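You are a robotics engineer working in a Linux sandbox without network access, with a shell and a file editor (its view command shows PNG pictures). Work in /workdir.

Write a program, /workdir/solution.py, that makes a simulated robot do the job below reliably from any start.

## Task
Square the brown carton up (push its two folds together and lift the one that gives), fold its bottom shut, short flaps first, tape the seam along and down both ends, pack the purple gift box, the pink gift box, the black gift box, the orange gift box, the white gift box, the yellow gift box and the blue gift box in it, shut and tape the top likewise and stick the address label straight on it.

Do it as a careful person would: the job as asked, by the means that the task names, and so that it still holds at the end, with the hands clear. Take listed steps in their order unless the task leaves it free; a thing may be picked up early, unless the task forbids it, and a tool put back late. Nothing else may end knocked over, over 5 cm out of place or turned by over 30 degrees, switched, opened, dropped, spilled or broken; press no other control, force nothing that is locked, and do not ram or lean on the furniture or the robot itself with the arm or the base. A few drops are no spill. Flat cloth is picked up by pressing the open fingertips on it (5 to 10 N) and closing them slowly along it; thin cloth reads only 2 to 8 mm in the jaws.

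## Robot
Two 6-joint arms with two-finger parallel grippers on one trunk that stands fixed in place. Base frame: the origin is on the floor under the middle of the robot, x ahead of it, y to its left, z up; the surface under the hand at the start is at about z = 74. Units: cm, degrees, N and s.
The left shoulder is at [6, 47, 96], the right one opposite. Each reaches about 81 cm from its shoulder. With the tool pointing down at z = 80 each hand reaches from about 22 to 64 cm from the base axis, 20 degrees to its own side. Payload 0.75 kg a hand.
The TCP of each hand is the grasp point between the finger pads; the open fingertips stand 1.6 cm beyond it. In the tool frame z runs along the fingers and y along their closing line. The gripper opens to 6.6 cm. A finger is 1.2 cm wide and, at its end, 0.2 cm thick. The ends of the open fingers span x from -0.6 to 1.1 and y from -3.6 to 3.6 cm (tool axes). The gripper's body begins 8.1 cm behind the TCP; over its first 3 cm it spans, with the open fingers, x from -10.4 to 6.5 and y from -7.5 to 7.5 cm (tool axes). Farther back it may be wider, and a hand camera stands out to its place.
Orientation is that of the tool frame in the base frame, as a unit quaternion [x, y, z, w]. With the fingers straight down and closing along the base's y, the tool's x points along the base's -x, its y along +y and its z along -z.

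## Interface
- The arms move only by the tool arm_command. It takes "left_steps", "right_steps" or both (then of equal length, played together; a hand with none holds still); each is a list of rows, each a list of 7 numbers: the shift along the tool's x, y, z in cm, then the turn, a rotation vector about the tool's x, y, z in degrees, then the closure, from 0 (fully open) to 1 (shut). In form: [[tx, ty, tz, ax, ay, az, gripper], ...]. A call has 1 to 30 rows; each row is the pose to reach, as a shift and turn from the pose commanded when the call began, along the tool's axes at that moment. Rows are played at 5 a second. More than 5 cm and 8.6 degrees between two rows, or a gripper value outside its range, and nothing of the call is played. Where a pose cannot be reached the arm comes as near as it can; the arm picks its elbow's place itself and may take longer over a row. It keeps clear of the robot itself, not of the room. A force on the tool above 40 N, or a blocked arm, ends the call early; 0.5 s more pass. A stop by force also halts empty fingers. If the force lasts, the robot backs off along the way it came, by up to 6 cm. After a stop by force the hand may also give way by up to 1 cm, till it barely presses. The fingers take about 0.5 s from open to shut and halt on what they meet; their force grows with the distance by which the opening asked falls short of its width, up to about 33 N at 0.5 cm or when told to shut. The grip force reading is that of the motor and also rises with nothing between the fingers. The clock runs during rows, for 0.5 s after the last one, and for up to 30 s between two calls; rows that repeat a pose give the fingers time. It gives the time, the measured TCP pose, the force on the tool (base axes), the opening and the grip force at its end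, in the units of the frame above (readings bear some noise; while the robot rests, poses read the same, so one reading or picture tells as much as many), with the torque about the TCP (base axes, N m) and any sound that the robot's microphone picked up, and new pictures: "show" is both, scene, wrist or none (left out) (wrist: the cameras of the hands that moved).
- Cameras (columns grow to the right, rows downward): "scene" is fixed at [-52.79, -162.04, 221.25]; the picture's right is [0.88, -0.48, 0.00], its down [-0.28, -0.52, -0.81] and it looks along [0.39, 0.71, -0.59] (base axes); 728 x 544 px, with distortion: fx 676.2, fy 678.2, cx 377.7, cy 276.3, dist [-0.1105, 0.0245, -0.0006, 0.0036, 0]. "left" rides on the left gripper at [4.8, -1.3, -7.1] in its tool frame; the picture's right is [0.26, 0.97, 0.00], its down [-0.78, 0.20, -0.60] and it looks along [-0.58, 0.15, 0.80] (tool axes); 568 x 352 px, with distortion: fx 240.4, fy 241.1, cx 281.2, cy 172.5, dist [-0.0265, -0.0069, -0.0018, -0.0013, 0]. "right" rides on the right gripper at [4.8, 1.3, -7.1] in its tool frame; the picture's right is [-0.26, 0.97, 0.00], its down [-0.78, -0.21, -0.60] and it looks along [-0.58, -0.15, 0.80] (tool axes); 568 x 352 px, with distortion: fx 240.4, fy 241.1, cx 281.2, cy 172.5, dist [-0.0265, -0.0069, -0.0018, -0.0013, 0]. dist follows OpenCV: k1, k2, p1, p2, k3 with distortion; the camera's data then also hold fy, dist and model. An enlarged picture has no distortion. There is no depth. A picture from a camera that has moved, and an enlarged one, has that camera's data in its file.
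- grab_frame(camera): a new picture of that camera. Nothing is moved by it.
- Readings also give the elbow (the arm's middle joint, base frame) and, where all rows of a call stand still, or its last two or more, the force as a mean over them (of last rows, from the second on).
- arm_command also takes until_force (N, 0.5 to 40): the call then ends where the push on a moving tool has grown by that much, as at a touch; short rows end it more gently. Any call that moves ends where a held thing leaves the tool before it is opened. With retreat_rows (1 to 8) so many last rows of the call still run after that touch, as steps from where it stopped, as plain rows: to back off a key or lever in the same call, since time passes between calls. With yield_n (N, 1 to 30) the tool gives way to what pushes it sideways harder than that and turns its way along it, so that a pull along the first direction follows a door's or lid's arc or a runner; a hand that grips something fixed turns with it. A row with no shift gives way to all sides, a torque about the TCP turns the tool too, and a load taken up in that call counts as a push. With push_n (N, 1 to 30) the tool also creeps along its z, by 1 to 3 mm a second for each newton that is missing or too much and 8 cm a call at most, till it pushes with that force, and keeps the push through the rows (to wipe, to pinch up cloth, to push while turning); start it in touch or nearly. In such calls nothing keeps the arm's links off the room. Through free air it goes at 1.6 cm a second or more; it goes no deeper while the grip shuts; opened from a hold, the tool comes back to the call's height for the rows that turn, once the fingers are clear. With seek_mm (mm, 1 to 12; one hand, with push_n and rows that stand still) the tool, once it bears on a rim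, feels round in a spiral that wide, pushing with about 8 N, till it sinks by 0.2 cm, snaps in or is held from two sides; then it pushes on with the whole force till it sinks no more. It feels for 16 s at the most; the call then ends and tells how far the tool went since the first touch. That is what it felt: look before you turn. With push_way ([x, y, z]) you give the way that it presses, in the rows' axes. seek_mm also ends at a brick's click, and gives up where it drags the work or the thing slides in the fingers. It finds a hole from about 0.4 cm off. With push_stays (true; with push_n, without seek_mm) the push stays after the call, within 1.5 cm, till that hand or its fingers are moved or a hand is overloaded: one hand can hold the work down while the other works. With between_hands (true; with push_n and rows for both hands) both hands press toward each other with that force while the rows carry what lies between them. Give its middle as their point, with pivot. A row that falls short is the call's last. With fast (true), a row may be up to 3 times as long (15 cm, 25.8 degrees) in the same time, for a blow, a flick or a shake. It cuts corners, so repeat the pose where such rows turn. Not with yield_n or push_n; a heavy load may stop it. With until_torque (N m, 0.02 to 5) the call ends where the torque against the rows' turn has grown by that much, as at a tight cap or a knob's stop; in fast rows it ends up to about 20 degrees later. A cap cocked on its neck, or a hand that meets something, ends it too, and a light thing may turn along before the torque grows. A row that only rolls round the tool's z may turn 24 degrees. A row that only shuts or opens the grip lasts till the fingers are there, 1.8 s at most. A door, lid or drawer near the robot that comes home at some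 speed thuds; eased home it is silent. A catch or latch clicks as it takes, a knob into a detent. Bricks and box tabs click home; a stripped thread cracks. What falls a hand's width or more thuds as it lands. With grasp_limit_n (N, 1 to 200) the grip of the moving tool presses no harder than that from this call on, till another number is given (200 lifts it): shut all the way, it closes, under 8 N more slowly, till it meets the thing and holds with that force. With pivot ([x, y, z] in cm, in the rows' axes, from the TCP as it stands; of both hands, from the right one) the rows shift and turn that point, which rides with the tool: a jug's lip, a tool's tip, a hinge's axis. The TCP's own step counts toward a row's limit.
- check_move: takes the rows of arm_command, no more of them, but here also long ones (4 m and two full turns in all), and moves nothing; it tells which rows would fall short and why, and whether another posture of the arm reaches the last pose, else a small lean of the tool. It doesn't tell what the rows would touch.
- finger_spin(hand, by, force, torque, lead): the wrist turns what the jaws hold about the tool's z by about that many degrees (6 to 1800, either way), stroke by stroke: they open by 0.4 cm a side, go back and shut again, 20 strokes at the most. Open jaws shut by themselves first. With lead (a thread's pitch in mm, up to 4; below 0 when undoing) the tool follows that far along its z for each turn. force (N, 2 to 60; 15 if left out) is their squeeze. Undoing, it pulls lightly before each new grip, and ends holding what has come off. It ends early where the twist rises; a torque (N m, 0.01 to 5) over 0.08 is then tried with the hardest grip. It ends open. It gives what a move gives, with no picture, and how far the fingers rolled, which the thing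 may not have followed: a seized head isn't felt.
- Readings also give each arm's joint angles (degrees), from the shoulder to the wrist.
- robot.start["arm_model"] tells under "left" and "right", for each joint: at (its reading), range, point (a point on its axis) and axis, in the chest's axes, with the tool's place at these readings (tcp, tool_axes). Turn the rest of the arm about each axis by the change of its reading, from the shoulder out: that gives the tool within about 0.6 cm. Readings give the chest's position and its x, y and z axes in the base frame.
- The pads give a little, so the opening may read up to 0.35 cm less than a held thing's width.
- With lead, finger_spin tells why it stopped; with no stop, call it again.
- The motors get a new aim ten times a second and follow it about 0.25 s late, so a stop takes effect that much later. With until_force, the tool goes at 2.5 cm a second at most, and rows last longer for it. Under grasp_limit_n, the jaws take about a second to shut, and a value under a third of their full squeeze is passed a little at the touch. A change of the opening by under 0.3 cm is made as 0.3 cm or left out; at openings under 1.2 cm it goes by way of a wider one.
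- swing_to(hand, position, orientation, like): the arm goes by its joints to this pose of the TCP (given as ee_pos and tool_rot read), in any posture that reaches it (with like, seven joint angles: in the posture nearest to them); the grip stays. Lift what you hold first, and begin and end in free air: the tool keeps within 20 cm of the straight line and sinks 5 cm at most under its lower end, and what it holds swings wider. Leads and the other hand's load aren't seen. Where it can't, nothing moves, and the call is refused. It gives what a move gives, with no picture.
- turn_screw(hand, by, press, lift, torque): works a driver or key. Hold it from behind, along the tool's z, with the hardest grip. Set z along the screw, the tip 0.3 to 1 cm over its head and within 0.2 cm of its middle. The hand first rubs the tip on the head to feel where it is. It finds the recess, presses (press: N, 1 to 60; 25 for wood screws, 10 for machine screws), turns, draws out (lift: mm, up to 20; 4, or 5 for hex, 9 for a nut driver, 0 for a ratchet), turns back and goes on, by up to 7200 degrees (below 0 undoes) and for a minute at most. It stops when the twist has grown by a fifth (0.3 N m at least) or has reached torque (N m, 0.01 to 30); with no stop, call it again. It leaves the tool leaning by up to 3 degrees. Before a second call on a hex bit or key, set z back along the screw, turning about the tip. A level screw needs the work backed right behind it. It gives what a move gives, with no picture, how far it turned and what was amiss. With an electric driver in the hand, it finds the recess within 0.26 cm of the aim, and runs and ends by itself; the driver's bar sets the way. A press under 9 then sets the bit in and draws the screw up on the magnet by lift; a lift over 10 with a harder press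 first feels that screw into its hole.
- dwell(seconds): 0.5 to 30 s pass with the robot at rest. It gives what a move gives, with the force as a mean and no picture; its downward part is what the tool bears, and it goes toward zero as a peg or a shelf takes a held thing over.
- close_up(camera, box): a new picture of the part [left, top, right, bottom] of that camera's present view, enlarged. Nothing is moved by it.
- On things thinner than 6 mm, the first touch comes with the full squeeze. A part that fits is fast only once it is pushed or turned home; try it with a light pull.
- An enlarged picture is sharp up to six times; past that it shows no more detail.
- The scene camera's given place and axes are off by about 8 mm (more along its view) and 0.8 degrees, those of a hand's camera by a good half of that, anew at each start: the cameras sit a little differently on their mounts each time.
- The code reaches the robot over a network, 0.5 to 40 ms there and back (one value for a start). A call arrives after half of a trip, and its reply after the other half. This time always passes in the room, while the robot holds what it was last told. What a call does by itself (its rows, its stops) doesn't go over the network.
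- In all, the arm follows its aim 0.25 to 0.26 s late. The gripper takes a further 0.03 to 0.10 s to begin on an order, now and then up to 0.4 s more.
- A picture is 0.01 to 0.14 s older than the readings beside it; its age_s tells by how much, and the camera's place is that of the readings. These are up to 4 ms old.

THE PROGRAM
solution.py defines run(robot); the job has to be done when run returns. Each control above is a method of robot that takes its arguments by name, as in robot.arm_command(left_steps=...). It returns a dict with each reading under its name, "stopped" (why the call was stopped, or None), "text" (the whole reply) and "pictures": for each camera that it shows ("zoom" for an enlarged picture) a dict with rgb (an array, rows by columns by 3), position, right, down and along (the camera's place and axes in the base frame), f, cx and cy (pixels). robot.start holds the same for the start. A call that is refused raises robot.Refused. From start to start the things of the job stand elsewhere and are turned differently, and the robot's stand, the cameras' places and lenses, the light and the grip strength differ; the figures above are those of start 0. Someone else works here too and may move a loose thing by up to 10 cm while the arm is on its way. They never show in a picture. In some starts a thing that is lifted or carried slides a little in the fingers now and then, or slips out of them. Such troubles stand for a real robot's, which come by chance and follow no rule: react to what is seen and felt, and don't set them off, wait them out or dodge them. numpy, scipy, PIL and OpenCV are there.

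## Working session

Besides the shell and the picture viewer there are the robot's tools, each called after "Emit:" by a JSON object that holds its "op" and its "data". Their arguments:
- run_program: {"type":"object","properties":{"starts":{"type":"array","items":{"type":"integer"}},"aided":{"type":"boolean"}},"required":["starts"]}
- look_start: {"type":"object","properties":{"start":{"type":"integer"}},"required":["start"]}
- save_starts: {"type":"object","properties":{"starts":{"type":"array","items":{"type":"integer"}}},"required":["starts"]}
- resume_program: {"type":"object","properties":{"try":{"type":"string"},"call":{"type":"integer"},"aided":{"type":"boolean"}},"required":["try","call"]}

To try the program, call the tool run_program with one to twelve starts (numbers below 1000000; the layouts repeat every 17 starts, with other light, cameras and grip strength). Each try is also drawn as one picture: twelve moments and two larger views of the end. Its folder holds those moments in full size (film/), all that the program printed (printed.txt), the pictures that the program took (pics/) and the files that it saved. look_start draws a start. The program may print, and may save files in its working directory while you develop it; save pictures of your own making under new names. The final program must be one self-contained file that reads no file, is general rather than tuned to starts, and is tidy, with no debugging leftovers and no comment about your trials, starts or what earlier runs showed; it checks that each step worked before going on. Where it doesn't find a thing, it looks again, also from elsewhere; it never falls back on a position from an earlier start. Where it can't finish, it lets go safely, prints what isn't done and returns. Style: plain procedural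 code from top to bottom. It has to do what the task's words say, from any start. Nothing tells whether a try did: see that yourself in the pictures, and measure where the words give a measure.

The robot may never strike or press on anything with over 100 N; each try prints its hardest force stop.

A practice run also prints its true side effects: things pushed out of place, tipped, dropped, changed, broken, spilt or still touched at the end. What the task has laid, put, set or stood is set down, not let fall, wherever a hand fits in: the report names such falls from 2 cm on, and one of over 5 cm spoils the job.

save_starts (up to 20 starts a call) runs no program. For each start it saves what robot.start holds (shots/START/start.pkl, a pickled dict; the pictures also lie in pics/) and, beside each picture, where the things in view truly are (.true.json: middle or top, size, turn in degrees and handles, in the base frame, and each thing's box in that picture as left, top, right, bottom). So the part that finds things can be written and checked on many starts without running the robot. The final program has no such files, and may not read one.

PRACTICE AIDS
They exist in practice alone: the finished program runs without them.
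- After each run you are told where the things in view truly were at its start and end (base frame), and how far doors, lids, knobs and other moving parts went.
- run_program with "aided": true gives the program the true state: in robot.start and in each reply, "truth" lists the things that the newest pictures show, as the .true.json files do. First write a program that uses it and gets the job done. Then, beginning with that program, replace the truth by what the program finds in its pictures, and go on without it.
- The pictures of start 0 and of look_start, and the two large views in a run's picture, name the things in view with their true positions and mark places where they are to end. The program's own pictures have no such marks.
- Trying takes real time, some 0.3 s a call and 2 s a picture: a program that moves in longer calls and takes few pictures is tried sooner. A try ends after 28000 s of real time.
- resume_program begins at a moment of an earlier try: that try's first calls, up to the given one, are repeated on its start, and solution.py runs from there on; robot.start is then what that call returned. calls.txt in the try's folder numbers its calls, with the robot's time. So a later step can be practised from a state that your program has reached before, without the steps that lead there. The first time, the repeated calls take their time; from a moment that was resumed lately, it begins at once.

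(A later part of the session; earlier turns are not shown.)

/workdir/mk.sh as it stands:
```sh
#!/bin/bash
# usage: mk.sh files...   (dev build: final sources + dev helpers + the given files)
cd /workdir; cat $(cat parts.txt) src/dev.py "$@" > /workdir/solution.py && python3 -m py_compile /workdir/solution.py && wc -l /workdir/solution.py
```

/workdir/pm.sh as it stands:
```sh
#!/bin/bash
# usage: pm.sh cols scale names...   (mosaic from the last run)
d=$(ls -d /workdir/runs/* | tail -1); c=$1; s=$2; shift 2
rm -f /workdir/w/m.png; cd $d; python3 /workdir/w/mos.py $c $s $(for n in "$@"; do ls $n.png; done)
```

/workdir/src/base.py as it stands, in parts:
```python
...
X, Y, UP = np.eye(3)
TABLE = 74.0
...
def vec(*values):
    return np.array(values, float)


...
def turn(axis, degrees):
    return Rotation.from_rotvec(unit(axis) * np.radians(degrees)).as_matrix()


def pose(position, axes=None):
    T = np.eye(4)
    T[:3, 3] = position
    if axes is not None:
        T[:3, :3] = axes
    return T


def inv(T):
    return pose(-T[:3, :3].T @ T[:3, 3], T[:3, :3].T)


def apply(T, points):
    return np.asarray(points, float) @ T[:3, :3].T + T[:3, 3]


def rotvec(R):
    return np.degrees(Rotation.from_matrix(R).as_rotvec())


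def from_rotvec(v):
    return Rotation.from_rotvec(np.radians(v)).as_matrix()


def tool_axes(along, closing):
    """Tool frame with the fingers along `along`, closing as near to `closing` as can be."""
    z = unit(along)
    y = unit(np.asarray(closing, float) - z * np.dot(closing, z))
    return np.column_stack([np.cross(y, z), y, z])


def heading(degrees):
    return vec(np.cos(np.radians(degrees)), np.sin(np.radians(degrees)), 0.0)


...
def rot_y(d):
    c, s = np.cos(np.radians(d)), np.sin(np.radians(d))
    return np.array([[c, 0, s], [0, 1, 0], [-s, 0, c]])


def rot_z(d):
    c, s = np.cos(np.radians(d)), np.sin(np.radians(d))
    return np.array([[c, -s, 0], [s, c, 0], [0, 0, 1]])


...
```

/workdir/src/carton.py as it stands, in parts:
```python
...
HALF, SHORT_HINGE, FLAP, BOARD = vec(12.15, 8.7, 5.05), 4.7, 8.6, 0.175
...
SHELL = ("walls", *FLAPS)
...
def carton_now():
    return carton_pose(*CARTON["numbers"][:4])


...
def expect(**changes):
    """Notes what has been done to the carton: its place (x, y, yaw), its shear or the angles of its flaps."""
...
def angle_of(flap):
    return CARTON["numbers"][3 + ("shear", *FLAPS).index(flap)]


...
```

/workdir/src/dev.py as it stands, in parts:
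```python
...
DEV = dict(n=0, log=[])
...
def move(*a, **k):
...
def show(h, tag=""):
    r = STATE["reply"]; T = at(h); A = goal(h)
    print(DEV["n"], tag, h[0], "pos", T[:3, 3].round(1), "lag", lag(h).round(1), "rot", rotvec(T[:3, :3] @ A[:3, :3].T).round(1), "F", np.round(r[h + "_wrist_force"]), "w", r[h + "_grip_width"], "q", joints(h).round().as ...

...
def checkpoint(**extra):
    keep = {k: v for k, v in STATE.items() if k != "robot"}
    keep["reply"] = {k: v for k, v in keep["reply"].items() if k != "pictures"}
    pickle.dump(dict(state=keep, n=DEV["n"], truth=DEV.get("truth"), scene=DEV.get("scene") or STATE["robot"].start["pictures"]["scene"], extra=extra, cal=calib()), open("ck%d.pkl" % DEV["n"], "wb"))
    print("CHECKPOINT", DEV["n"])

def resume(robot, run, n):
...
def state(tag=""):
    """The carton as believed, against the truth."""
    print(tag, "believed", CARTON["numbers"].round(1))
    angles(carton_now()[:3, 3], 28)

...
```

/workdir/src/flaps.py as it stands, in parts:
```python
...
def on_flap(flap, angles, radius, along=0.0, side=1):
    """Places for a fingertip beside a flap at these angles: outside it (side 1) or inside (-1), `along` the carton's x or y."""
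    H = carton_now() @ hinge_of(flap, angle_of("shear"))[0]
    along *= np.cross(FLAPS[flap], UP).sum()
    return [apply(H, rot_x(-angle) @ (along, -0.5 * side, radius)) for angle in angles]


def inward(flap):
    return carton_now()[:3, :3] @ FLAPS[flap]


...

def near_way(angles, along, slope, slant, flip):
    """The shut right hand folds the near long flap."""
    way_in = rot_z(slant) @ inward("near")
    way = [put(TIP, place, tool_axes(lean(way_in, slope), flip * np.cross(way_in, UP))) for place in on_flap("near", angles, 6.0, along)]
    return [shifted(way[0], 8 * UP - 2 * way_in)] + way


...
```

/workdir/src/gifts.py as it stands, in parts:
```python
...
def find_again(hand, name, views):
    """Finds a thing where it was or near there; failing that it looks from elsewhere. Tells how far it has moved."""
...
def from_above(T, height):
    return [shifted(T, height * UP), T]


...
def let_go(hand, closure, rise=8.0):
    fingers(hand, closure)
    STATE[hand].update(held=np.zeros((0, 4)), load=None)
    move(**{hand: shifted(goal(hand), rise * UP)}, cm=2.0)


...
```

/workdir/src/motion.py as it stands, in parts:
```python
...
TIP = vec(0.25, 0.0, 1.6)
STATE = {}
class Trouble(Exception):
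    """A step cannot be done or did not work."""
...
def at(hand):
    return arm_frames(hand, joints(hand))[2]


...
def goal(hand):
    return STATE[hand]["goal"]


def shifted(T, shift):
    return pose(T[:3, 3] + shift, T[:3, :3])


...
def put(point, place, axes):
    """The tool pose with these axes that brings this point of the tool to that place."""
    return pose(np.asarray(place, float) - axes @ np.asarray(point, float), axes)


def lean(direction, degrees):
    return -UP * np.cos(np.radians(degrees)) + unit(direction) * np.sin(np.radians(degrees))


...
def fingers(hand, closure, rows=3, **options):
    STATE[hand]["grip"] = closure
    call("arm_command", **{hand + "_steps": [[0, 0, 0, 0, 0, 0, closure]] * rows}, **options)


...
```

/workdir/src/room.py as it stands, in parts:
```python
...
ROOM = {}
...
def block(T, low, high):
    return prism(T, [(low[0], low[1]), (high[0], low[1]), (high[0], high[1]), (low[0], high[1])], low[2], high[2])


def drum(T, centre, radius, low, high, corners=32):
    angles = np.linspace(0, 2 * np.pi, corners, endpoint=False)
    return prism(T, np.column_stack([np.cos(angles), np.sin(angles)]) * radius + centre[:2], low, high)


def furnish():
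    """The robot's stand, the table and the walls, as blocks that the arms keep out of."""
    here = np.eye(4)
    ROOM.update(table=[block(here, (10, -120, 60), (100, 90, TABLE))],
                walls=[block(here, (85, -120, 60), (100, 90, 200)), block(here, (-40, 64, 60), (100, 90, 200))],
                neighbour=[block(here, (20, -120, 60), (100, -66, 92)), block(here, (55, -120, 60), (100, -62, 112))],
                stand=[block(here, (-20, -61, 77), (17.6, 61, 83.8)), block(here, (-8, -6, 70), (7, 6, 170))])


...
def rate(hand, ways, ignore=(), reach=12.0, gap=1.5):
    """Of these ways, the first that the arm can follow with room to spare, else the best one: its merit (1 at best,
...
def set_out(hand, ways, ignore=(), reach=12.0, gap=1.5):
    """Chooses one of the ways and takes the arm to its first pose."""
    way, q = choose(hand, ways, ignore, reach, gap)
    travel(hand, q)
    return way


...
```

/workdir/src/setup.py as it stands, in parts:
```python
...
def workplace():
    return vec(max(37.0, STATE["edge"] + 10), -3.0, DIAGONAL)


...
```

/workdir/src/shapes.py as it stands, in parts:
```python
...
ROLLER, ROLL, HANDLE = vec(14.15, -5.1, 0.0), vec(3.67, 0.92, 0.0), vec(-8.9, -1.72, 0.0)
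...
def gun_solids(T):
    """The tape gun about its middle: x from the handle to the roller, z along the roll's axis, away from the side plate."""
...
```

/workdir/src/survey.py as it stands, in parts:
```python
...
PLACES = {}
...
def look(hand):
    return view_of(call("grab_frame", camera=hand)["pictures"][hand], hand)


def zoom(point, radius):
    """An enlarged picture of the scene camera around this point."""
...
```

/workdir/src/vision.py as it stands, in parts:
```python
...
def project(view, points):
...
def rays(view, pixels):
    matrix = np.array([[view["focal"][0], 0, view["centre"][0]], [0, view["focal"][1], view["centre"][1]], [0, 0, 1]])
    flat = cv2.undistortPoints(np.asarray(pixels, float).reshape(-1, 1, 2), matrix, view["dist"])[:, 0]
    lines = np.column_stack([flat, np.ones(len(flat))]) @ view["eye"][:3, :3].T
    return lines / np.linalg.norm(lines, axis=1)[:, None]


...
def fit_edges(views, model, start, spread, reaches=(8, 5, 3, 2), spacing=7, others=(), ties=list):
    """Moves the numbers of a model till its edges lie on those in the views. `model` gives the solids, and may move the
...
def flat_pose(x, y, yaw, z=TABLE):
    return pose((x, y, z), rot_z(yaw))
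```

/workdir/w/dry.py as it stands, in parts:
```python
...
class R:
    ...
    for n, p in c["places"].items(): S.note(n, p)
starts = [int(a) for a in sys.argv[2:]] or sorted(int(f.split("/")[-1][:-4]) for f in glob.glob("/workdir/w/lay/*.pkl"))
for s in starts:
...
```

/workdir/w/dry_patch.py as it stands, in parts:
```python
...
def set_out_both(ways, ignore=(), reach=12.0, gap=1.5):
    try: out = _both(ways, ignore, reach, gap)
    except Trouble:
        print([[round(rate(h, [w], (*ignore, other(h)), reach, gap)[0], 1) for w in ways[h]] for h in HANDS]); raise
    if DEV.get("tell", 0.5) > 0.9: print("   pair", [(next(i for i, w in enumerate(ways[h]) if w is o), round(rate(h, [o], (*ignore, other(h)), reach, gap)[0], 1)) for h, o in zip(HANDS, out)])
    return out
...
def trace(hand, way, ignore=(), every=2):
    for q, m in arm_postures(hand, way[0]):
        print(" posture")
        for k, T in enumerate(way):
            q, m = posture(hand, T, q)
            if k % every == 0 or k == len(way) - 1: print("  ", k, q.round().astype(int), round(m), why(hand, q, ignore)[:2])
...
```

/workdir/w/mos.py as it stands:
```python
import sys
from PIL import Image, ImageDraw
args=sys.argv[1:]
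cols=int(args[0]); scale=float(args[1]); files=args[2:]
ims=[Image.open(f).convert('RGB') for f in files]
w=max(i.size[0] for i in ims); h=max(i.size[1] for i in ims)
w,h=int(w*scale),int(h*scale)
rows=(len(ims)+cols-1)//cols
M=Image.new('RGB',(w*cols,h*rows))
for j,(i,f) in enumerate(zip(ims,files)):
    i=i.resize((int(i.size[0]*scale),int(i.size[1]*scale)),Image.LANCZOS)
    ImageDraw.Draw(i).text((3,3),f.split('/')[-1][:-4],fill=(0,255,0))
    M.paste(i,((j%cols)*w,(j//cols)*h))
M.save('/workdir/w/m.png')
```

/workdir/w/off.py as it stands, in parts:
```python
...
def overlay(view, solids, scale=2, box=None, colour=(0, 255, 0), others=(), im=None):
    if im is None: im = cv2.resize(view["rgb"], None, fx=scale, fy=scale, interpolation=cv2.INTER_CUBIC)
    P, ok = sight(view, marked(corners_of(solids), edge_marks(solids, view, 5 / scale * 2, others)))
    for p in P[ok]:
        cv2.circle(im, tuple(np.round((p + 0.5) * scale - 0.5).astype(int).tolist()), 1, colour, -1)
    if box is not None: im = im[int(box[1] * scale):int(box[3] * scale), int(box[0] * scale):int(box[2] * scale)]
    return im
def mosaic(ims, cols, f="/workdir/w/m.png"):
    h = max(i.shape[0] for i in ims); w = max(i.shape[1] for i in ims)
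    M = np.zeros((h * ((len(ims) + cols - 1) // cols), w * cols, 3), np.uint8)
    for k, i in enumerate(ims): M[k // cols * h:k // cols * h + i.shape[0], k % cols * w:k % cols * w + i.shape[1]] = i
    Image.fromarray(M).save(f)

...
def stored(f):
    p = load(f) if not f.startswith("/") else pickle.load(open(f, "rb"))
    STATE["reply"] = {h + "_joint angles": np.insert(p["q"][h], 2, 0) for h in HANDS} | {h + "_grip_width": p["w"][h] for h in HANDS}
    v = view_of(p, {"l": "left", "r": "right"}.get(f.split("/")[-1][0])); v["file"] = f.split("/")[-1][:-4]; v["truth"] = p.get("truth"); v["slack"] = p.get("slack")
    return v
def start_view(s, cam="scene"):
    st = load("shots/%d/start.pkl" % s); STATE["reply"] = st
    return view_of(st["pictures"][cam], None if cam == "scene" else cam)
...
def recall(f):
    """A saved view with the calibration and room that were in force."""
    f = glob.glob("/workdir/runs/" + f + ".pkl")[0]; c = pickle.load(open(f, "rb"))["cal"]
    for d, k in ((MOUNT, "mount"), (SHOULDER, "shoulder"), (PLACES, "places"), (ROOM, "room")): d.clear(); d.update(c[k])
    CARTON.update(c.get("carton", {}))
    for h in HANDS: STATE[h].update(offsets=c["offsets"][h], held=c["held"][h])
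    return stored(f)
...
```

```bash
cd /workdir; python3 - <<'E'
s=open('src/flaps.py').read()
a=s.index("def near_way(")
s=s[:a]+'''def long_ways(flap, last=110):
    """A shut hand folds a long flap from outside, and ends bearing on it."""
    angles = np.linspace(min(angle_of(flap), 0) - 20, last, 16)
    ways = [[put(TIP, place, tool_axes(lean(rot_z(slant) @ inward(flap), slope), flip * np.cross(inward(flap), UP)))
             for place in on_flap(flap, angles, 6.0)] for slope, slant in ((36, 0), (44, 0), (44, 15), (44, 30), (52, 30)) for flip in (1, -1)]
    return [[shifted(way[0], 2 * UP - inward(flap))] + way for way in ways]


def holding_ways(first, along):
    """The open left hand brings the far flap down with one finger; the other one lands on the near flap."""
    ways = []
    for slope, slant, flip in [(slope, slant, flip) for slope in (48, 56) for slant in (38, 50) for flip in (1, -1)]:
        way_in = rot_z(slant) @ inward("far")
        across = np.cross(way_in, UP)
        way = [put(TIP, place + 3.45 * across, tool_axes(lean(way_in, slope), flip * across))
               for place in on_flap("far", np.linspace(first, 95, 8), 6.6, along)]
        ways.append([shifted(way[0], 3 * UP - 2 * way_in)] + way + [shifted(way[-1], -0.8 * UP)])
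    return ways


def hold_both():
    """While the right hand keeps the near flap down, the left one takes over both long flaps."""
    tip, outward = apply(goal("right"), TIP), -inward("near")
    flatter = put(TIP, (*tip[:2], carton_now()[2, 3] + HALF[2] - 0.7), turn(np.cross(UP, outward), 18) @ goal("right")[:3, :3])
    move(shifted(goal("left"), 10 * UP - 5 * inward("far")), flatter)
    expect(near=90, far=45)
    fingers("left", 0.0)
    move(left=set_out("left", holding_ways(25, 6.5), SHELL, gap=0.5)[1:], cm=1.0)
    expect(far=90)
    move(right=shifted(goal("right"), 10 * UP + 8 * outward))


def fold_long_flaps():
    """Folds both long flaps at once, so that the light carton stays where it is."""
    left, right = set_out_both(dict(left=long_ways("far"), right=long_ways("near")), SHELL, gap=0.8)
    move(left[1:], right[1:], cm=1.0)
    hold_both()
'''
open('src/flaps.py','w').write(s)
E
cat > src/tape.py <<'E'


# ---------------------------------------------------------------- taping

GRIP, NOSE, GUN_WEIGHT = vec(-7.5, -1.72, 0.0), vec(15.3, 0.0, -2.9), 4.5
TOP = HALF[2] + BOARD


def gun_in_tool(droop, x=0.25, z=1.4, roll=0.0, pitch=0.0):
    """The tape gun in the tool's frame: at a droop of 90 degrees it hangs along the fingers."""
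    return pose((x, 0, z), rot_y(droop + 180) @ from_rotvec((roll, 0, pitch))) @ pose(-GRIP)


def gun_grip(place, raised, K):
    """The tool's pose on the tape gun that lay at this place and is raised about its nose."""
    return flat_pose(*place, TABLE + 2.9) @ pose(NOSE, rot_y(raised)) @ pose(-NOSE) @ inv(K)


def carry_gun(K):
    balls = [(x, -1.72, 0, 2.2) for x in (-14, -11, -4)] + [(*ROLLER, 2.8), (10.5, -3.5, 0, 2.8)]
    balls += [(*(ROLL + 3 * heading(60 * k)), 3.0) for k in range(6)]
    STATE["right"].update(gun=K, held=np.column_stack([apply(K, np.array(balls)[:, :3]), np.array(balls)[:, 3]]),
                          load=(apply(K, (2, 0, 0)), 0.6 * GUN_WEIGHT * UP))


def weigh_gun(droops):
    """Notes how the tape gun sits in the right hand, as its camera shows it. Tells if it is there."""
    if not 2.2 < opening("right") < 4.2:
        return False
    T, view = at("right"), look("right")
    view["arms"] = own_fingers(view)
    fits = [fit_edges([view], lambda x: gun_solids(T @ gun_in_tool(*x)), (droop, 0.25, 1.2, 0, 0), (10, 1, 1, 2, 3), (24, 16, 10, 6, 4, 3, 2))
            for droop in droops]
    numbers, _, share = max(fits, key=lambda fit: fit[2])
    print("gun", numbers.round(1), round(share, 2))
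    carry_gun(gun_in_tool(*numbers))
    return share > 0.3


def own_fingers(view):
    return view["arms"]


def take_gun():
    """Takes the tape gun by its handle, and lets it swing round in the fingers till it hangs as it is needed."""
    for attempt in range(4):
        fingers("right", 0.0)
        ways = lambda: [from_above(gun_grip(PLACES["gun"], 0, gun_in_tool(droop)), 8) for droop in (20, 10, 0, 35)]
        set_out("right", ways(), ["gun"], gap=0.8)
        if find_again("right", "gun", [look("right"), zoom(vec(*PLACES["gun"][:2], TABLE), 20)]) > 2.0:
            continue
        way = min(ways(), key=lambda way: np.linalg.norm(rotvec(goal("right")[:3, :3].T @ way[0][:3, :3])))
        move(right=[shifted(way[1], 3 * UP), way[1]], cm=1.5)
        fingers("right", 1.0, 5, grasp_limit_n=200)
        if 2.2 < opening("right") < 4.2:
            hanging = gun_grip(PLACES["gun"], 90, gun_in_tool(142))
            hanging[:3, 3] = (*way[1][:2, 3] + 8 * heading(PLACES["gun"][2])[:2], TABLE + 27)
            move(right=[pose(hanging[:3, 3], way[1][:3, :3]), hanging], cm=2.0)
            fingers("right", 1.0, 8, grasp_limit_n=10)
            fingers("right", 1.0, 6, grasp_limit_n=200)
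            if weigh_gun((115, 125, 135, 145)):
                del PLACES["gun"], ROOM["gun"]
                return
        let_go("right", 0.0)
    raise Trouble("could not pick up the tape gun")


def rolling(x, z, slope, y=0.0):
    """The tool's pose that has the roller's axis at this place of the carton, z counted from its top, with the handle ahead."""
    axes = np.column_stack([rot_y(-slope) @ -X, rot_y(-slope) @ UP, Y])
    return carton_now() @ put(ROLLER, (x, y, TOP + z), axes) @ inv(STATE["right"]["gun"])
E
echo "$(cat parts.txt) src/tape.py" > parts.txt
python3 - <<'E'
import numpy as np
exec(open("/workdir/w/off.py").read())
def gun_pose(roller, d, psi):
    x = -(d * np.cos(np.radians(psi)) + UP * np.sin(np.radians(psi))); z = np.cross(UP, d)
    return np.column_stack([x, np.cross(z, x), z])
print(gun_pose(0,X,62)); print(np.column_stack([rot_y(-62) @ -X, rot_y(-62) @ UP, Y]))
print(rot_y(135) @ np.diag([-1.0, 1.0, -1.0])-rot_y(135+180))
E
cat >> w/dry_patch.py <<'E'
def weigh_gun(droops): carry_gun(gun_in_tool(DEV.get("droop", 135))); return True
_open = opening
def opening(h): return 3.2 if h == "right" and STATE[h]["grip"] == 1 and sys._getframe(1).f_code.co_name == "take_gun" else _open(h)
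import sys
E
./mk.sh; OMP_NUM_THREADS=1 python3 w/dry.py 'DEV["tell"]=0.95; lay_ready(); square(); stand_up(workplace()); crease_short_flaps(); fold_long_flaps(); take_gun(); print([round(float(rate("right",[[rolling(*p)]],SHELL)[0]),1) for p in ((-16,-4.5,88),(-8,-4.5,88),(-11,1.3,78),(-8,0,62),(15,0,50),(10,-5.5,25),(18,-5.5,25))])' 4 12 13 15
```

```text
[[-0.47 -0.88  0.  ]
 [-0.    0.    1.  ]
 [-0.88  0.47  0.  ]]
[[-0.47 -0.88  0.  ]
 [ 0.    0.    1.  ]
 [-0.88  0.47  0.  ]]
[[ 0.  0.  0.]
 [ 0.  0.  0.]
 [-0.  0.  0.]]
1743 /workdir/solution.py
start 4 [slide [ 50.   3. -90.]->[ 48.   3. -90.]] (orange->[38. 34.]) (black->[46. 46.])    pair [(0, np.float64(1.0)), (0, np.float64(1.0))]
   pair [(1, np.float64(1.0)), (3, np.float64(0.1))]
   pair [(6, np.float64(1.0)), (0, np.float64(1.0))]
   [hold_both left merit -1.00 #4 q [ 35  38  57  55  68 100]]
TROUBLE the left hand cannot get there ['fold_long_flaps', 'hold_both', 'set_out', 'choose']
start 12 (purple->[36. 52.])    [stand_up left merit 0.58 #2 q [  96   -1  149 -115   64   69]]
   pair [(1, np.float64(1.0)), (1, np.float64(1.0))]
   pair [(6, np.float64(1.0)), (0, np.float64(1.0))]
   [hold_both left merit -1.00 #4 q [37 33 65 56 65 97]]
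TROUBLE the left hand cannot get there ['fold_long_flaps', 'hold_both', 'set_out', 'choose']
start 13 (yellow->[ 48. -42.]) (black->[36. 52.])    [stand_up left merit 0.75 #0 q [ 101   -5  152 -100   71   62]]
   pair [(1, np.float64(1.0)), (1, np.float64(1.0))]
   pair [(6, np.float64(1.0)), (0, np.float64(1.0))]
   [hold_both left merit -1.00 #4 q [37 33 65 56 65 97]]
TROUBLE the left hand cannot get there ['fold_long_flaps', 'hold_both', 'set_out', 'choose']
start 15 [slide [ 41.  12. -63.]->[ 42.  11. -82.]] (orange->[36. 52.]) (black->[52. 52.])    pair [(0, np.float64(1.0)), (2, np.float64(1.0))]
   [square right merit 0.94 #0 q [  33   34   82   13   59 -161]]
   [stand_up left merit 0.85 #6 q [ 91  16 120 -83  81  47]]
   pair [(1, np.float64(1.0)), (1, np.float64(1.0))]
   pair [(6, np.float64(1.0)), (0, np.float64(1.0))]
   [hold_both left merit -1.00 #4 q [37 33 65 56 65 97]]
TROUBLE the left hand cannot get there ['fold_long_flaps', 'hold_both', 'set_out', 'choose']
```

```bash
cd /workdir; sed -i 's/for place in on_flap(flap, angles, 6.0)\] for slope, slant/for place in on_flap(flap, angles, 6.0, -2.5)] for slope, slant/' src/flaps.py; ./mk.sh; OMP_NUM_THREADS=1 python3 w/dry.py 'DEV["tell"]=0.95; lay_ready(); square(); stand_up(workplace()); crease_short_flaps(); fold_long_flaps(); take_gun(); print([round(float(rate("right",[[rolling(*p)]],SHELL)[0]),1) for p in ((-16,-4.5,88),(-8,-4.5,88),(-11,1.3,78),(-8,0,62),(15,0,50),(10,-5.5,25),(18,-5.5,25))])' 0 4 12 15 | sed 's/np.float64//g'
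```

```text
1743 /workdir/solution.py
start 0 [slide [ 34.   3. -77.]->[ 36.   7. -90.]] (pink->[46. 48.])    pair [(0, (1.0)), (2, (1.0))]
   [stand_up left merit 0.58 #2 q [  91   -1  149 -120   62   70]]
   pair [(1, (1.0)), (1, (1.0))]
   pair [(4, (1.0)), (0, (1.0))]
[0.9, -0.3, 0.2, -1.8, 1.0, 1.0, 1.0]
ok 81 calls 23s
start 4 [slide [ 50.   3. -90.]->[ 48.   3. -90.]] (orange->[38. 34.]) (black->[46. 46.])    pair [(0, (1.0)), (0, (1.0))]
   pair [(1, (1.0)), (3, (0.1))]
   pair [(6, (1.0)), (0, (1.0))]
[1.0, -0.3, 0.2, -1.8, 1.0, 1.0, 1.0]
ok 88 calls 4s
start 12 (purple->[36. 52.])    [stand_up left merit 0.58 #2 q [  96   -1  149 -115   64   69]]
   pair [(1, (1.0)), (1, (1.0))]
   pair [(4, (1.0)), (0, (1.0))]
[0.9, -0.3, 0.2, -1.8, 1.0, 1.0, 1.0]
ok 68 calls 3s
start 15 [slide [ 41.  12. -63.]->[ 42.  11. -82.]] (orange->[36. 52.]) (black->[52. 52.])    pair [(0, (1.0)), (2, (1.0))]
   [square right merit 0.94 #0 q [  33   34   82   13   59 -161]]
   [stand_up left merit 0.85 #6 q [ 91  16 120 -83  81  47]]
   pair [(1, (1.0)), (1, (1.0))]
   pair [(4, (1.0)), (0, (1.0))]
[0.9, -0.3, 0.2, -1.8, 1.0, 1.0, 1.0]
ok 88 calls 8s
```

```bash
cd /workdir; python3 - <<'E'
s=open('src/flaps.py').read()
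s=s.replace("holding_ways(25, 6.5)","holding_ways(25, 8.5) + holding_ways(25, 7.0)")
open('src/flaps.py','w').write(s)
s=open('src/setup.py').read()
s=s.replace('STATE["edge"] + 10','STATE["edge"] + 8.5')
open('src/setup.py','w').write(s)
E
cat > w/e45.py <<'E'

def roller_now(tag, pic=False):
    K0 = STATE["right"]["gun"]; weigh_gun((135,)); K = STATE["right"]["gun"]; carry_gun(K0)
    C = inv(carton_now())
    print("  ", DEV["n"], tag, "roller cmd", (apply(C @ goal("right") @ K0, ROLLER) - TOP * UP).round(1), "read", (apply(C @ at("right") @ K0, ROLLER) - TOP * UP).round(1), "seen", (apply(C @ at("right") @ K, ROLLER) - TOP * UP).round(1), "F", (C[:3, :3] @ STATE["reply"]["right_wrist_force"]).round(), "w", opening("right"))
    if pic: angles(carton_now()[:3, 3] + 3 * UP, 17)

def trial(robot):
    resume(robot, 79, 166); furnish()
    fold_long_flaps(); state("long"); show("left"); checkpoint()
    take_gun(); show("right"); checkpoint()
    set_out("right", [[rolling(-16.5, -4.5, 88)]], gap=1.0); weigh_gun((135,))
    move(right=rolling(-15, -4.5, 88)); roller_now("start"); checkpoint()
    for x in (-12, -10, -8):
        move(right=rolling(x, -4.5, 88), cm=0.7); roller_now(x)
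    move(right=rolling(-8, -1, 88), cm=0.7); roller_now("up", True)
    move(right=[rolling(*p) for p in ((-9.5, 0.5, 84), (-11, 1.5, 78), (-11, 1, 72), (-10, -1, 70))], cm=0.7); roller_now("over", True)
    checkpoint()
E
./mk.sh w/e45.py
```

```text
1761 /workdir/solution.py
```

Emit:
{"op": "resume_program", "data": {"try": "079_start15", "call": 166, "aided": true}}

```text
start 15: the program ran to its end; ended at 332 s after 43 calls; force stops 0; side effects: order carton back bottom is still touched; order carton front bottom is still touched; picture: runs/080_start15/film.png
truly, at the start (base frame, cm): purple gift box middle [44.2, 43.7, 75.9], turned 147.0 degrees; brown carton inside top [36.7, 9.8, 82.8], turned -62.0 degrees; pink gift box middle [31.4, 39.9, 75.9], turned -76.0 degrees; black gift box middle [35.4, 30.9, 75.9], turned 38.0 degrees; orange gift box middle [43.5, 31.7, 75.9], turned -176.0 degrees; white gift box middle [56.0, -49.5, 75.9], turned 161.0 degrees; yellow gift box middle [36.6, -50.0, 75.9], turned 69.0 degrees; blue gift box middle [75.6, -32.7, 75.9], turned -15.0 degrees; address label middle [61.0, 25.5, 81.5], turned -52.0 degrees; brown carton left bottom flap middle [31.1, 10.8, 74.9], turned to 0.0 degrees (shut 90.0, open 0.0); brown carton left wall middle [39.0, 14.9, 74.9], turned to 2.0 degrees (shut 90.0, open 0.0); brown carton front bottom flap middle [32.3, 7.5, 74.2], turned to 0.0 degrees (shut 90.0, open 0.0); brown carton left top flap middle [47.0, 19.1, 74.9], turned to 0.0 degrees (shut 90.0, open 0.0); brown carton back bottom flap middle [40.2, -7.6, 75.2], turned to 0.0 degrees (shut 90.0, open 0.0); brown carton front top flap middle [49.0, 16.2, 74.2], turned to 0.0 degrees (shut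 90.0, open 0.0); brown carton right bottom flap middle [42.2, -10.5, 74.5], turned to -0.0 degrees (shut 90.0, open 0.0)
truly, at the end (base frame, cm): brown carton middle [29.2, -7.8, 87.6], turned -49.0 degrees; purple gift box middle [44.2, 43.7, 75.9], turned 147.0 degrees; brown carton inside top [35.7, -2.1, 92.1], turned -49.0 degrees; pink gift box middle [31.4, 39.9, 75.9], turned -76.0 degrees; black gift box middle [51.4, 51.8, 75.9], turned 6.0 degrees; orange gift box middle [35.4, 51.8, 75.9], turned -170.0 degrees; white gift box middle [56.0, -49.5, 75.9], turned 161.0 degrees; yellow gift box middle [36.6, -50.0, 75.9], turned 69.0 degrees; blue gift box middle [75.6, -32.7, 75.9], turned -15.0 degrees; address label middle [61.0, 25.5, 81.5], turned -52.0 degrees; brown carton right bottom flap middle [41.3, -8.2, 91.7], turned to 98.7 degrees (shut 90.0, open 0.0); brown carton back bottom flap middle [39.5, 0.2, 92.7], turned to 90.4 degrees (shut 90.0, open 0.0); brown carton front bottom flap middle [32.4, -5.0, 92.7], turned to 90.4 degrees (shut 90.0, open 0.0); brown carton right wall middle [44.0, -11.6, 87.6], turned to 87.7 degrees (shut 90.0, open 0.0); brown carton back wall middle [42.7, 3.1, 87.6], turned to 92.3 degrees (shut 90.0, open 0.0); brown carton left bottom flap middle [30.6, 3.5, 91.7], turned to 97.9 degrees (shut 90.0, open 0.0)
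truly, parts that move: brown carton left bottom flap turns from 90 (shut) to 0 (open) degrees: 0 at the start, 0 to 162.5 on the way, 97.9 at the end; brown carton left wall turns from 90 (shut) to 0 (open) degrees: 2 at the start, 2 to 135 on the way, 87.7 at the end; brown carton front bottom flap turns from 90 (shut) to 0 (open) degrees: 0 at the start, -1.5 to 90.5 on the way, 90.4 at the end; brown carton left top flap turns from 90 (shut) to 0 (open) degrees: 0 at the start, 0 to 0 on the way, -0 at the end; brown carton back bottom flap turns from 90 (shut) to 0 (open) degrees: 0 at the start, -3.8 to 90.5 on the way, 90.4 at the end; brown carton front top flap turns from 90 (shut) to 0 (open) degrees: 0 at the start, 0 to 0 on the way, 0 at the end; brown carton right bottom flap turns from 90 (shut) to 0 (open) degrees: -0 at the start, -0 to 163.8 on the way, 98.7 at the end; brown carton right wall turns from 90 (shut) to 0 (open) degrees: 2 at the start, 2 to 135 on the way, 87.7 at the end
long believed [ 36.4  -2.5 -48.2   2.2  90.   90.   97.4  99.1]
    176 C ([29.2, -7.8, 87.6], -49.0, 90); bB 90; bW 92; fB 90; i ([35.7, -2.1, 92.1], -49.0, None); lB 97; rB 98; rW 87
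176  l pos [40.8 -6.1 94.1] lag [ 0.2 -0.4  1.4] rot [-1.9 -0.3  0.4] F [ 4. -3. 11.] w 6.61 q [ 46  41  64  51  53 102]
CHECKPOINT 176
TROUBLE 209 could not pick up the tape gun
```

```bash
cd /workdir; grep -h "gripped\|firm" runs/04[3-7]*/printed.txt runs/06*/printed.txt | cut -c1-200 | head -5; ./pm.sh 2 0.8 'r18*' 'z18*' | tail -1
```

```text
    gripped 102 tilt 0 yaw -12.0 centre in tool [-8.5  0.6 -0.6] droop -2 handle [ 1.   0.3 -0.6] w 2.32 []
    firm 110 []
    gripped 197 None tilt 0 yaw -7.0 centre [47.0, -33.1, 76.9] handle [37.5, -33.6, 76.9] in tool [-6.6  1.6  3.8] [2.3 0.5 0.6] droop 20 w 2.19
    gripped 198 right tilt 0 yaw -7.0 centre [47.0, -33.1, 76.9] handle [37.5, -33.6, 76.9] in tool [-6.6  1.6  3.8] [2.3 0.5 0.6] droop 20 w 2.19
```

View /workdir/w/m.png

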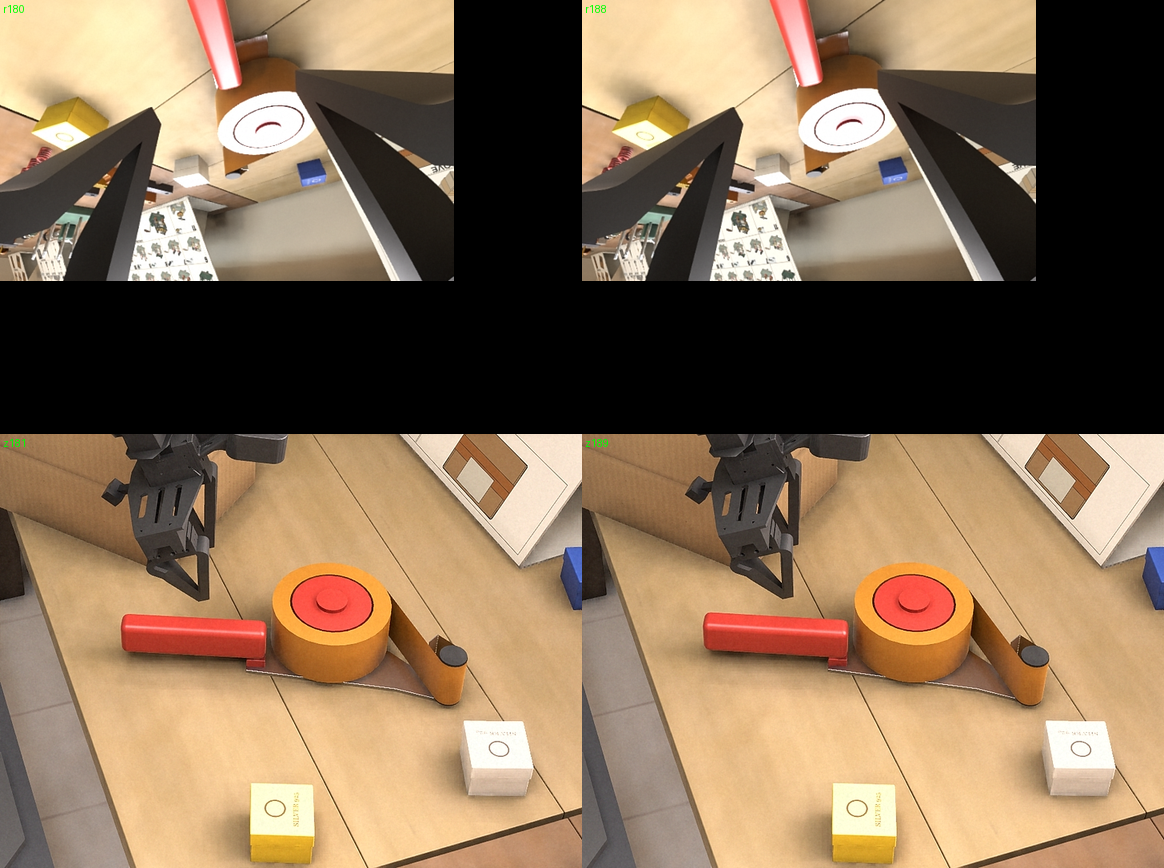

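```bash
cd /workdir; sed -i 's/2.2 < opening("right") < 4.2/1.6 < opening("right") < 3.4/' src/tape.py; sed -i 's/resume(robot, 79, 166); furnish()/resume(robot, 80, 176); furnish()/; /fold_long_flaps(); state/d' w/e45.py; sed -i 's/return 3.2 if h/return 2.2 if h/' w/dry_patch.py; ./mk.sh w/e45.py
```

```text
1760 /workdir/solution.py
```

Emit:
{"op": "resume_program", "data": {"try": "080_start15", "call": 176, "aided": true}}

```text
start 15: the program ran to its end; ended at 309 s after 11 calls; force stops 0; side effects: order carton back bottom is still touched; order carton front bottom is still touched; order gun is still touched; picture: runs/081_start15/film.png
truly, at the start (base frame, cm): purple gift box middle [44.2, 43.7, 75.9], turned 147.0 degrees; brown carton inside top [36.7, 9.8, 82.8], turned -62.0 degrees; pink gift box middle [31.4, 39.9, 75.9], turned -76.0 degrees; black gift box middle [35.4, 30.9, 75.9], turned 38.0 degrees; orange gift box middle [43.5, 31.7, 75.9], turned -176.0 degrees; white gift box middle [56.0, -49.5, 75.9], turned 161.0 degrees; yellow gift box middle [36.6, -50.0, 75.9], turned 69.0 degrees; blue gift box middle [75.6, -32.7, 75.9], turned -15.0 degrees; address label middle [61.0, 25.5, 81.5], turned -52.0 degrees; brown carton left bottom flap middle [31.1, 10.8, 74.9], turned to 0.0 degrees (shut 90.0, open 0.0); brown carton left wall middle [39.0, 14.9, 74.9], turned to 2.0 degrees (shut 90.0, open 0.0); brown carton front bottom flap middle [32.3, 7.5, 74.2], turned to 0.0 degrees (shut 90.0, open 0.0); brown carton left top flap middle [47.0, 19.1, 74.9], turned to 0.0 degrees (shut 90.0, open 0.0); brown carton back bottom flap middle [40.2, -7.6, 75.2], turned to 0.0 degrees (shut 90.0, open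 0.0); brown carton front top flap middle [49.0, 16.2, 74.2], turned to 0.0 degrees (shut 90.0, open 0.0); brown carton right bottom flap middle [42.2, -10.5, 74.5], turned to -0.0 degrees (shut 90.0, open 0.0)
truly, at the end (base frame, cm): brown carton middle [29.2, -7.8, 87.6], turned -49.0 degrees; purple gift box middle [44.2, 43.7, 75.9], turned 147.0 degrees; brown carton inside top [35.7, -2.1, 92.1], turned -49.0 degrees; black gift box middle [51.4, 51.8, 75.9], turned 6.0 degrees; orange gift box middle [35.4, 51.8, 75.9], turned -170.0 degrees; white gift box middle [56.0, -49.5, 75.9], turned 161.0 degrees; yellow gift box middle [36.6, -50.0, 75.9], turned 69.0 degrees; blue gift box middle [75.6, -32.7, 75.9], turned -15.0 degrees; address label middle [61.0, 25.5, 81.5], turned -52.0 degrees; brown carton right bottom flap middle [41.3, -8.2, 91.7], turned to 98.7 degrees (shut 90.0, open 0.0); brown carton back bottom flap middle [39.5, 0.2, 92.7], turned to 90.4 degrees (shut 90.0, open 0.0); brown carton front bottom flap middle [32.4, -5.0, 92.7], turned to 90.4 degrees (shut 90.0, open 0.0); brown carton right wall middle [44.0, -11.6, 87.6], turned to 87.7 degrees (shut 90.0, open 0.0); red tape gun middle [44.6, -30.4, 91.5], turned 165.0 degrees; brown carton back wall middle [42.7, 3.1, 87.6], turned to 92.3 degrees (shut 90.0, open 0.0); brown carton left bottom flap middle [30.6, 3.5, 91.7], turned to 97.9 degrees (shut 90.0, open 0.0)
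truly, parts that move: brown carton left bottom flap turns from 90 (shut) to 0 (open) degrees: 0 at the start, 0 to 98 on the way, 97.9 at the end; brown carton left wall turns from 90 (shut) to 0 (open) degrees: 2 at the start, 2 to 87.8 on the way, 87.7 at the end; brown carton front bottom flap turns from 90 (shut) to 0 (open) degrees: 0 at the start, -1.5 to 90.5 on the way, 90.4 at the end; brown carton left top flap turns from 90 (shut) to 0 (open) degrees: 0 at the start, 0 to 0 on the way, 0 at the end; brown carton back bottom flap turns from 90 (shut) to 0 (open) degrees: 0 at the start, -1.5 to 90.5 on the way, 90.4 at the end; brown carton front top flap turns from 90 (shut) to 0 (open) degrees: 0 at the start, 0 to 0 on the way, 0 at the end; brown carton right bottom flap turns from 90 (shut) to 0 (open) degrees: -0 at the start, -0 to 98.7 on the way, 98.7 at the end; brown carton back wall turns from 90 (shut) to 0 (open) degrees: 92.2 at the start, 92.2 to 92.3 on the way, 92.3 at the end
gun [143.6   0.4   0.6  -0.7  -1.3] 0.89
187  r pos [ 45.  -32.2 100.4] lag [-0.1  0.1 -0.7] rot [-0.3  0.8  0.2] F [ 5.  5. -3.] w 2.17 q [ 40  -1 117 -60  54  95]
CHECKPOINT 187
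TROUBLE 187 the right hand cannot get there
```

```bash
cd /workdir; cat >> w/dry.py <<'E'
E
python3 - <<'E'
s=open('/workdir/w/dry.py').read()
s=s.replace("starts = [int(a)","""def from_ck(run, n):
    c = pickle.load(open(glob.glob("/workdir/runs/%03d_*/ck%d.pkl" % (run, n))[0], "rb")); S.DEV["start"] = str(s)
    S.resume(R(), run, n); S.furnish()
S.from_ck = from_ck
starts = [int(a)""")
open('/workdir/w/dry.py','w').write(s)
E
cat > w/d3.py <<'E'
from_ck(81,187)
for dr in (115,125,135,143.6):
    carry_gun(gun_in_tool(dr,0.4,0.6))
    print(dr,[round(float(rate("right",[[rolling(*p)]],SHELL)[0]),1) for p in ((-16.5,-4.5,88),(-15,-4.5,88),(-8,-4.5,88),(-11,1.3,78),(-10,-1,70),(15,0,50),(10,-5.5,25),(18,-5.5,25))])
    trace("right",[rolling(-16.5,-4.5,88)],())
E
OMP_NUM_THREADS=1 python3 w/dry.py "$(cat w/d3.py)" 15
```

```text
start 15 115 [-9.0, -9.0, 0.8, -9.0, 0.8, 1.0, 0.3, -9.0]
125 [-0.1, 0.8, 1.0, 1.0, 0.8, 1.0, 0.3, 1.0]
 posture
   0 [ 79  43  20 -19  87  34] -1 [('stand', 2.3), ('lefthand', 3.0)]
 posture
   0 [  79   43   20  161  -87 -146] -1 [('stand', 2.3), ('lefthand', 3.0)]
135 [0.4, 1.0, 1.0, 1.0, 0.8, 1.0, 0.3, 1.0]
 posture
   0 [ 81  30  49 -28  66  44] 27 [('stand', 0.6), ('lefthand', 3.0)]
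 posture
   0 [  81   30   49  152  -66 -136] 23 [('stand', 0.6), ('lefthand', 3.0)]
143.6 [-0.3, 0.3, 1.0, 1.0, 0.8, 1.0, 0.3, 1.0]
 posture
   0 [ 83  25  61 -39  55  54] 40 [('stand', -0.4), ('lefthand', 3.0)]
 posture
   0 [  83   25   61  141  -55 -126] 34 [('stand', -0.4), ('lefthand', 3.0)]
ok 187 calls 0s
```

```bash
cd /workdir; python3 - <<'E'
exec(open("/workdir/w/off.py").read())
v=recall("078_*/S115"); print(v["rgb"].shape)
e=v["eye"][:3,3]
def hit(px,z): r=rays(v,[px])[0]; return e+r*(z-e[2])/r[2]
furnish()
im=overlay(v,ROOM["stand"]+[drum(np.eye(4),vec(-17,0,0),2.3,83.6,150)],2,(100,40,400,420))
mosaic([im],1)
E
```

```text
Traceback (most recent call last):
  File "<stdin>", line 2, in <module>
  File "<string>", line 48, in recall
KeyError: 'cal'
```

View /workdir/w/m.png

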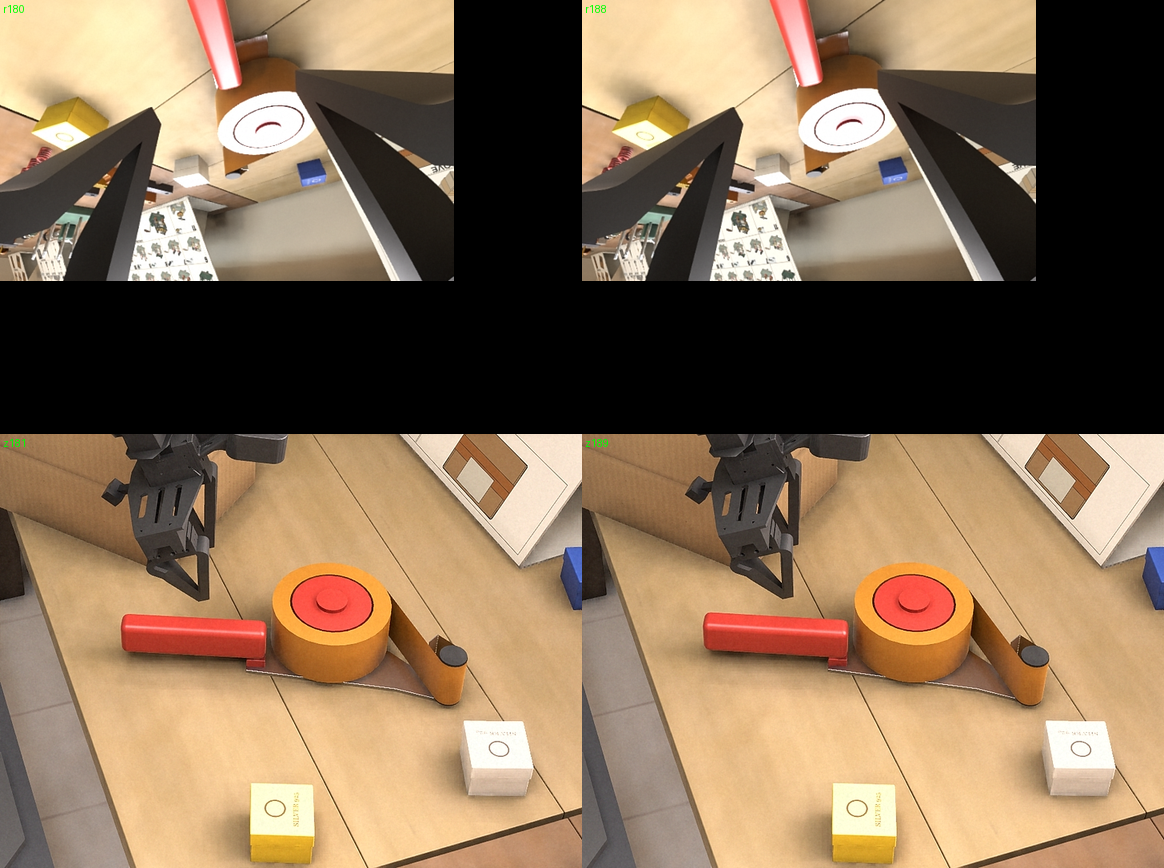

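```bash
cd /workdir; python3 - <<'E'
s=open("/workdir/w/off.py").read()
s=s.replace('c = pickle.load(open(f, "rb"))["cal"]','c = pickle.load(open(f, "rb")).get("cal")\n    if c is None: return stored(f)')
open("/workdir/w/off.py","w").write(s)
exec(s)
recall("078_*/z114"); v=recall("078_*/S115"); print(v["rgb"].shape)
e=v["eye"][:3,3]
furnish()
im=overlay(v,ROOM["stand"][1:]+[drum(np.eye(4),vec(-17,0,0),2.3,83.6,150)],1.6,(100,40,400,420))
mosaic([im],1)
E
```

```text
(544, 728, 3)
```

View /workdir/w/m.png

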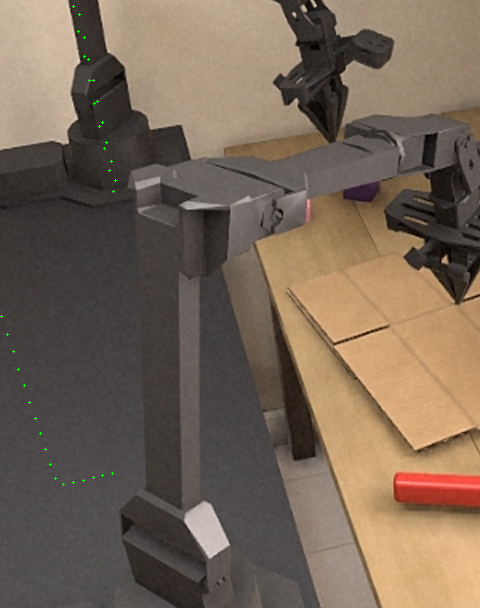

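```bash
cd /workdir; python3 - <<'E'
exec(open("/workdir/w/off.py").read())
ims=[]
furnish()
for s in (0,9,4,12):
    v=start_view(s); v["arms"][:]=999
    pole=[drum(np.eye(4),vec(-17,0,0),2.3,83.6,150), block(np.eye(4),(-20,-7,145),(-6,7,160))]
    im=overlay(v,pole,1.0); p=project(v,vec(-14,0,120))[0]
    print(s,v["eye"][:3,3].round(),p)
    x0=int(np.clip(p[0]-130,0,728-260)); ims.append(im[:420,x0:x0+260])
mosaic(ims,4)
E
```

```text
0 [ -53. -162.  221.] [221.25 230.75]
9 [ 14. -15. 190.] [213.32 345.33]
4 [ 17.  40. 173.] [792.77 447.28]
12 [ -92. -148.  216.] [220.77 240.54]
```

View /workdir/w/m.png

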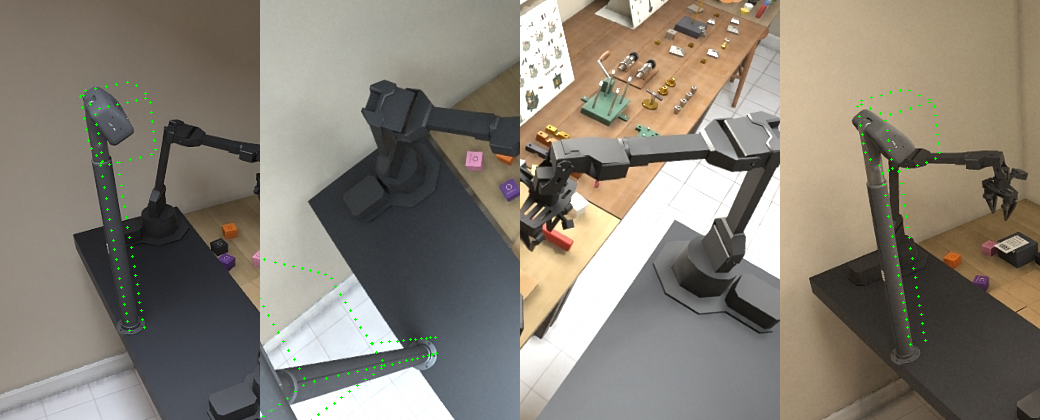

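```bash
cd /workdir; sed -i 's/block(here, (-8, -6, 70), (7, 6, 170))/block(here, (-24, -7, 70), (-8, 7, 165))/; s/block(here, (-20, -61, 77)/block(here, (-24, -61, 77)/' src/room.py; sed -i 's/resume(robot, 80, 176); furnish()/resume(robot, 81, 187); furnish()/; /take_gun(); show/d' w/e45.py; ./mk.sh w/e45.py
```

```text
1759 /workdir/solution.py
```

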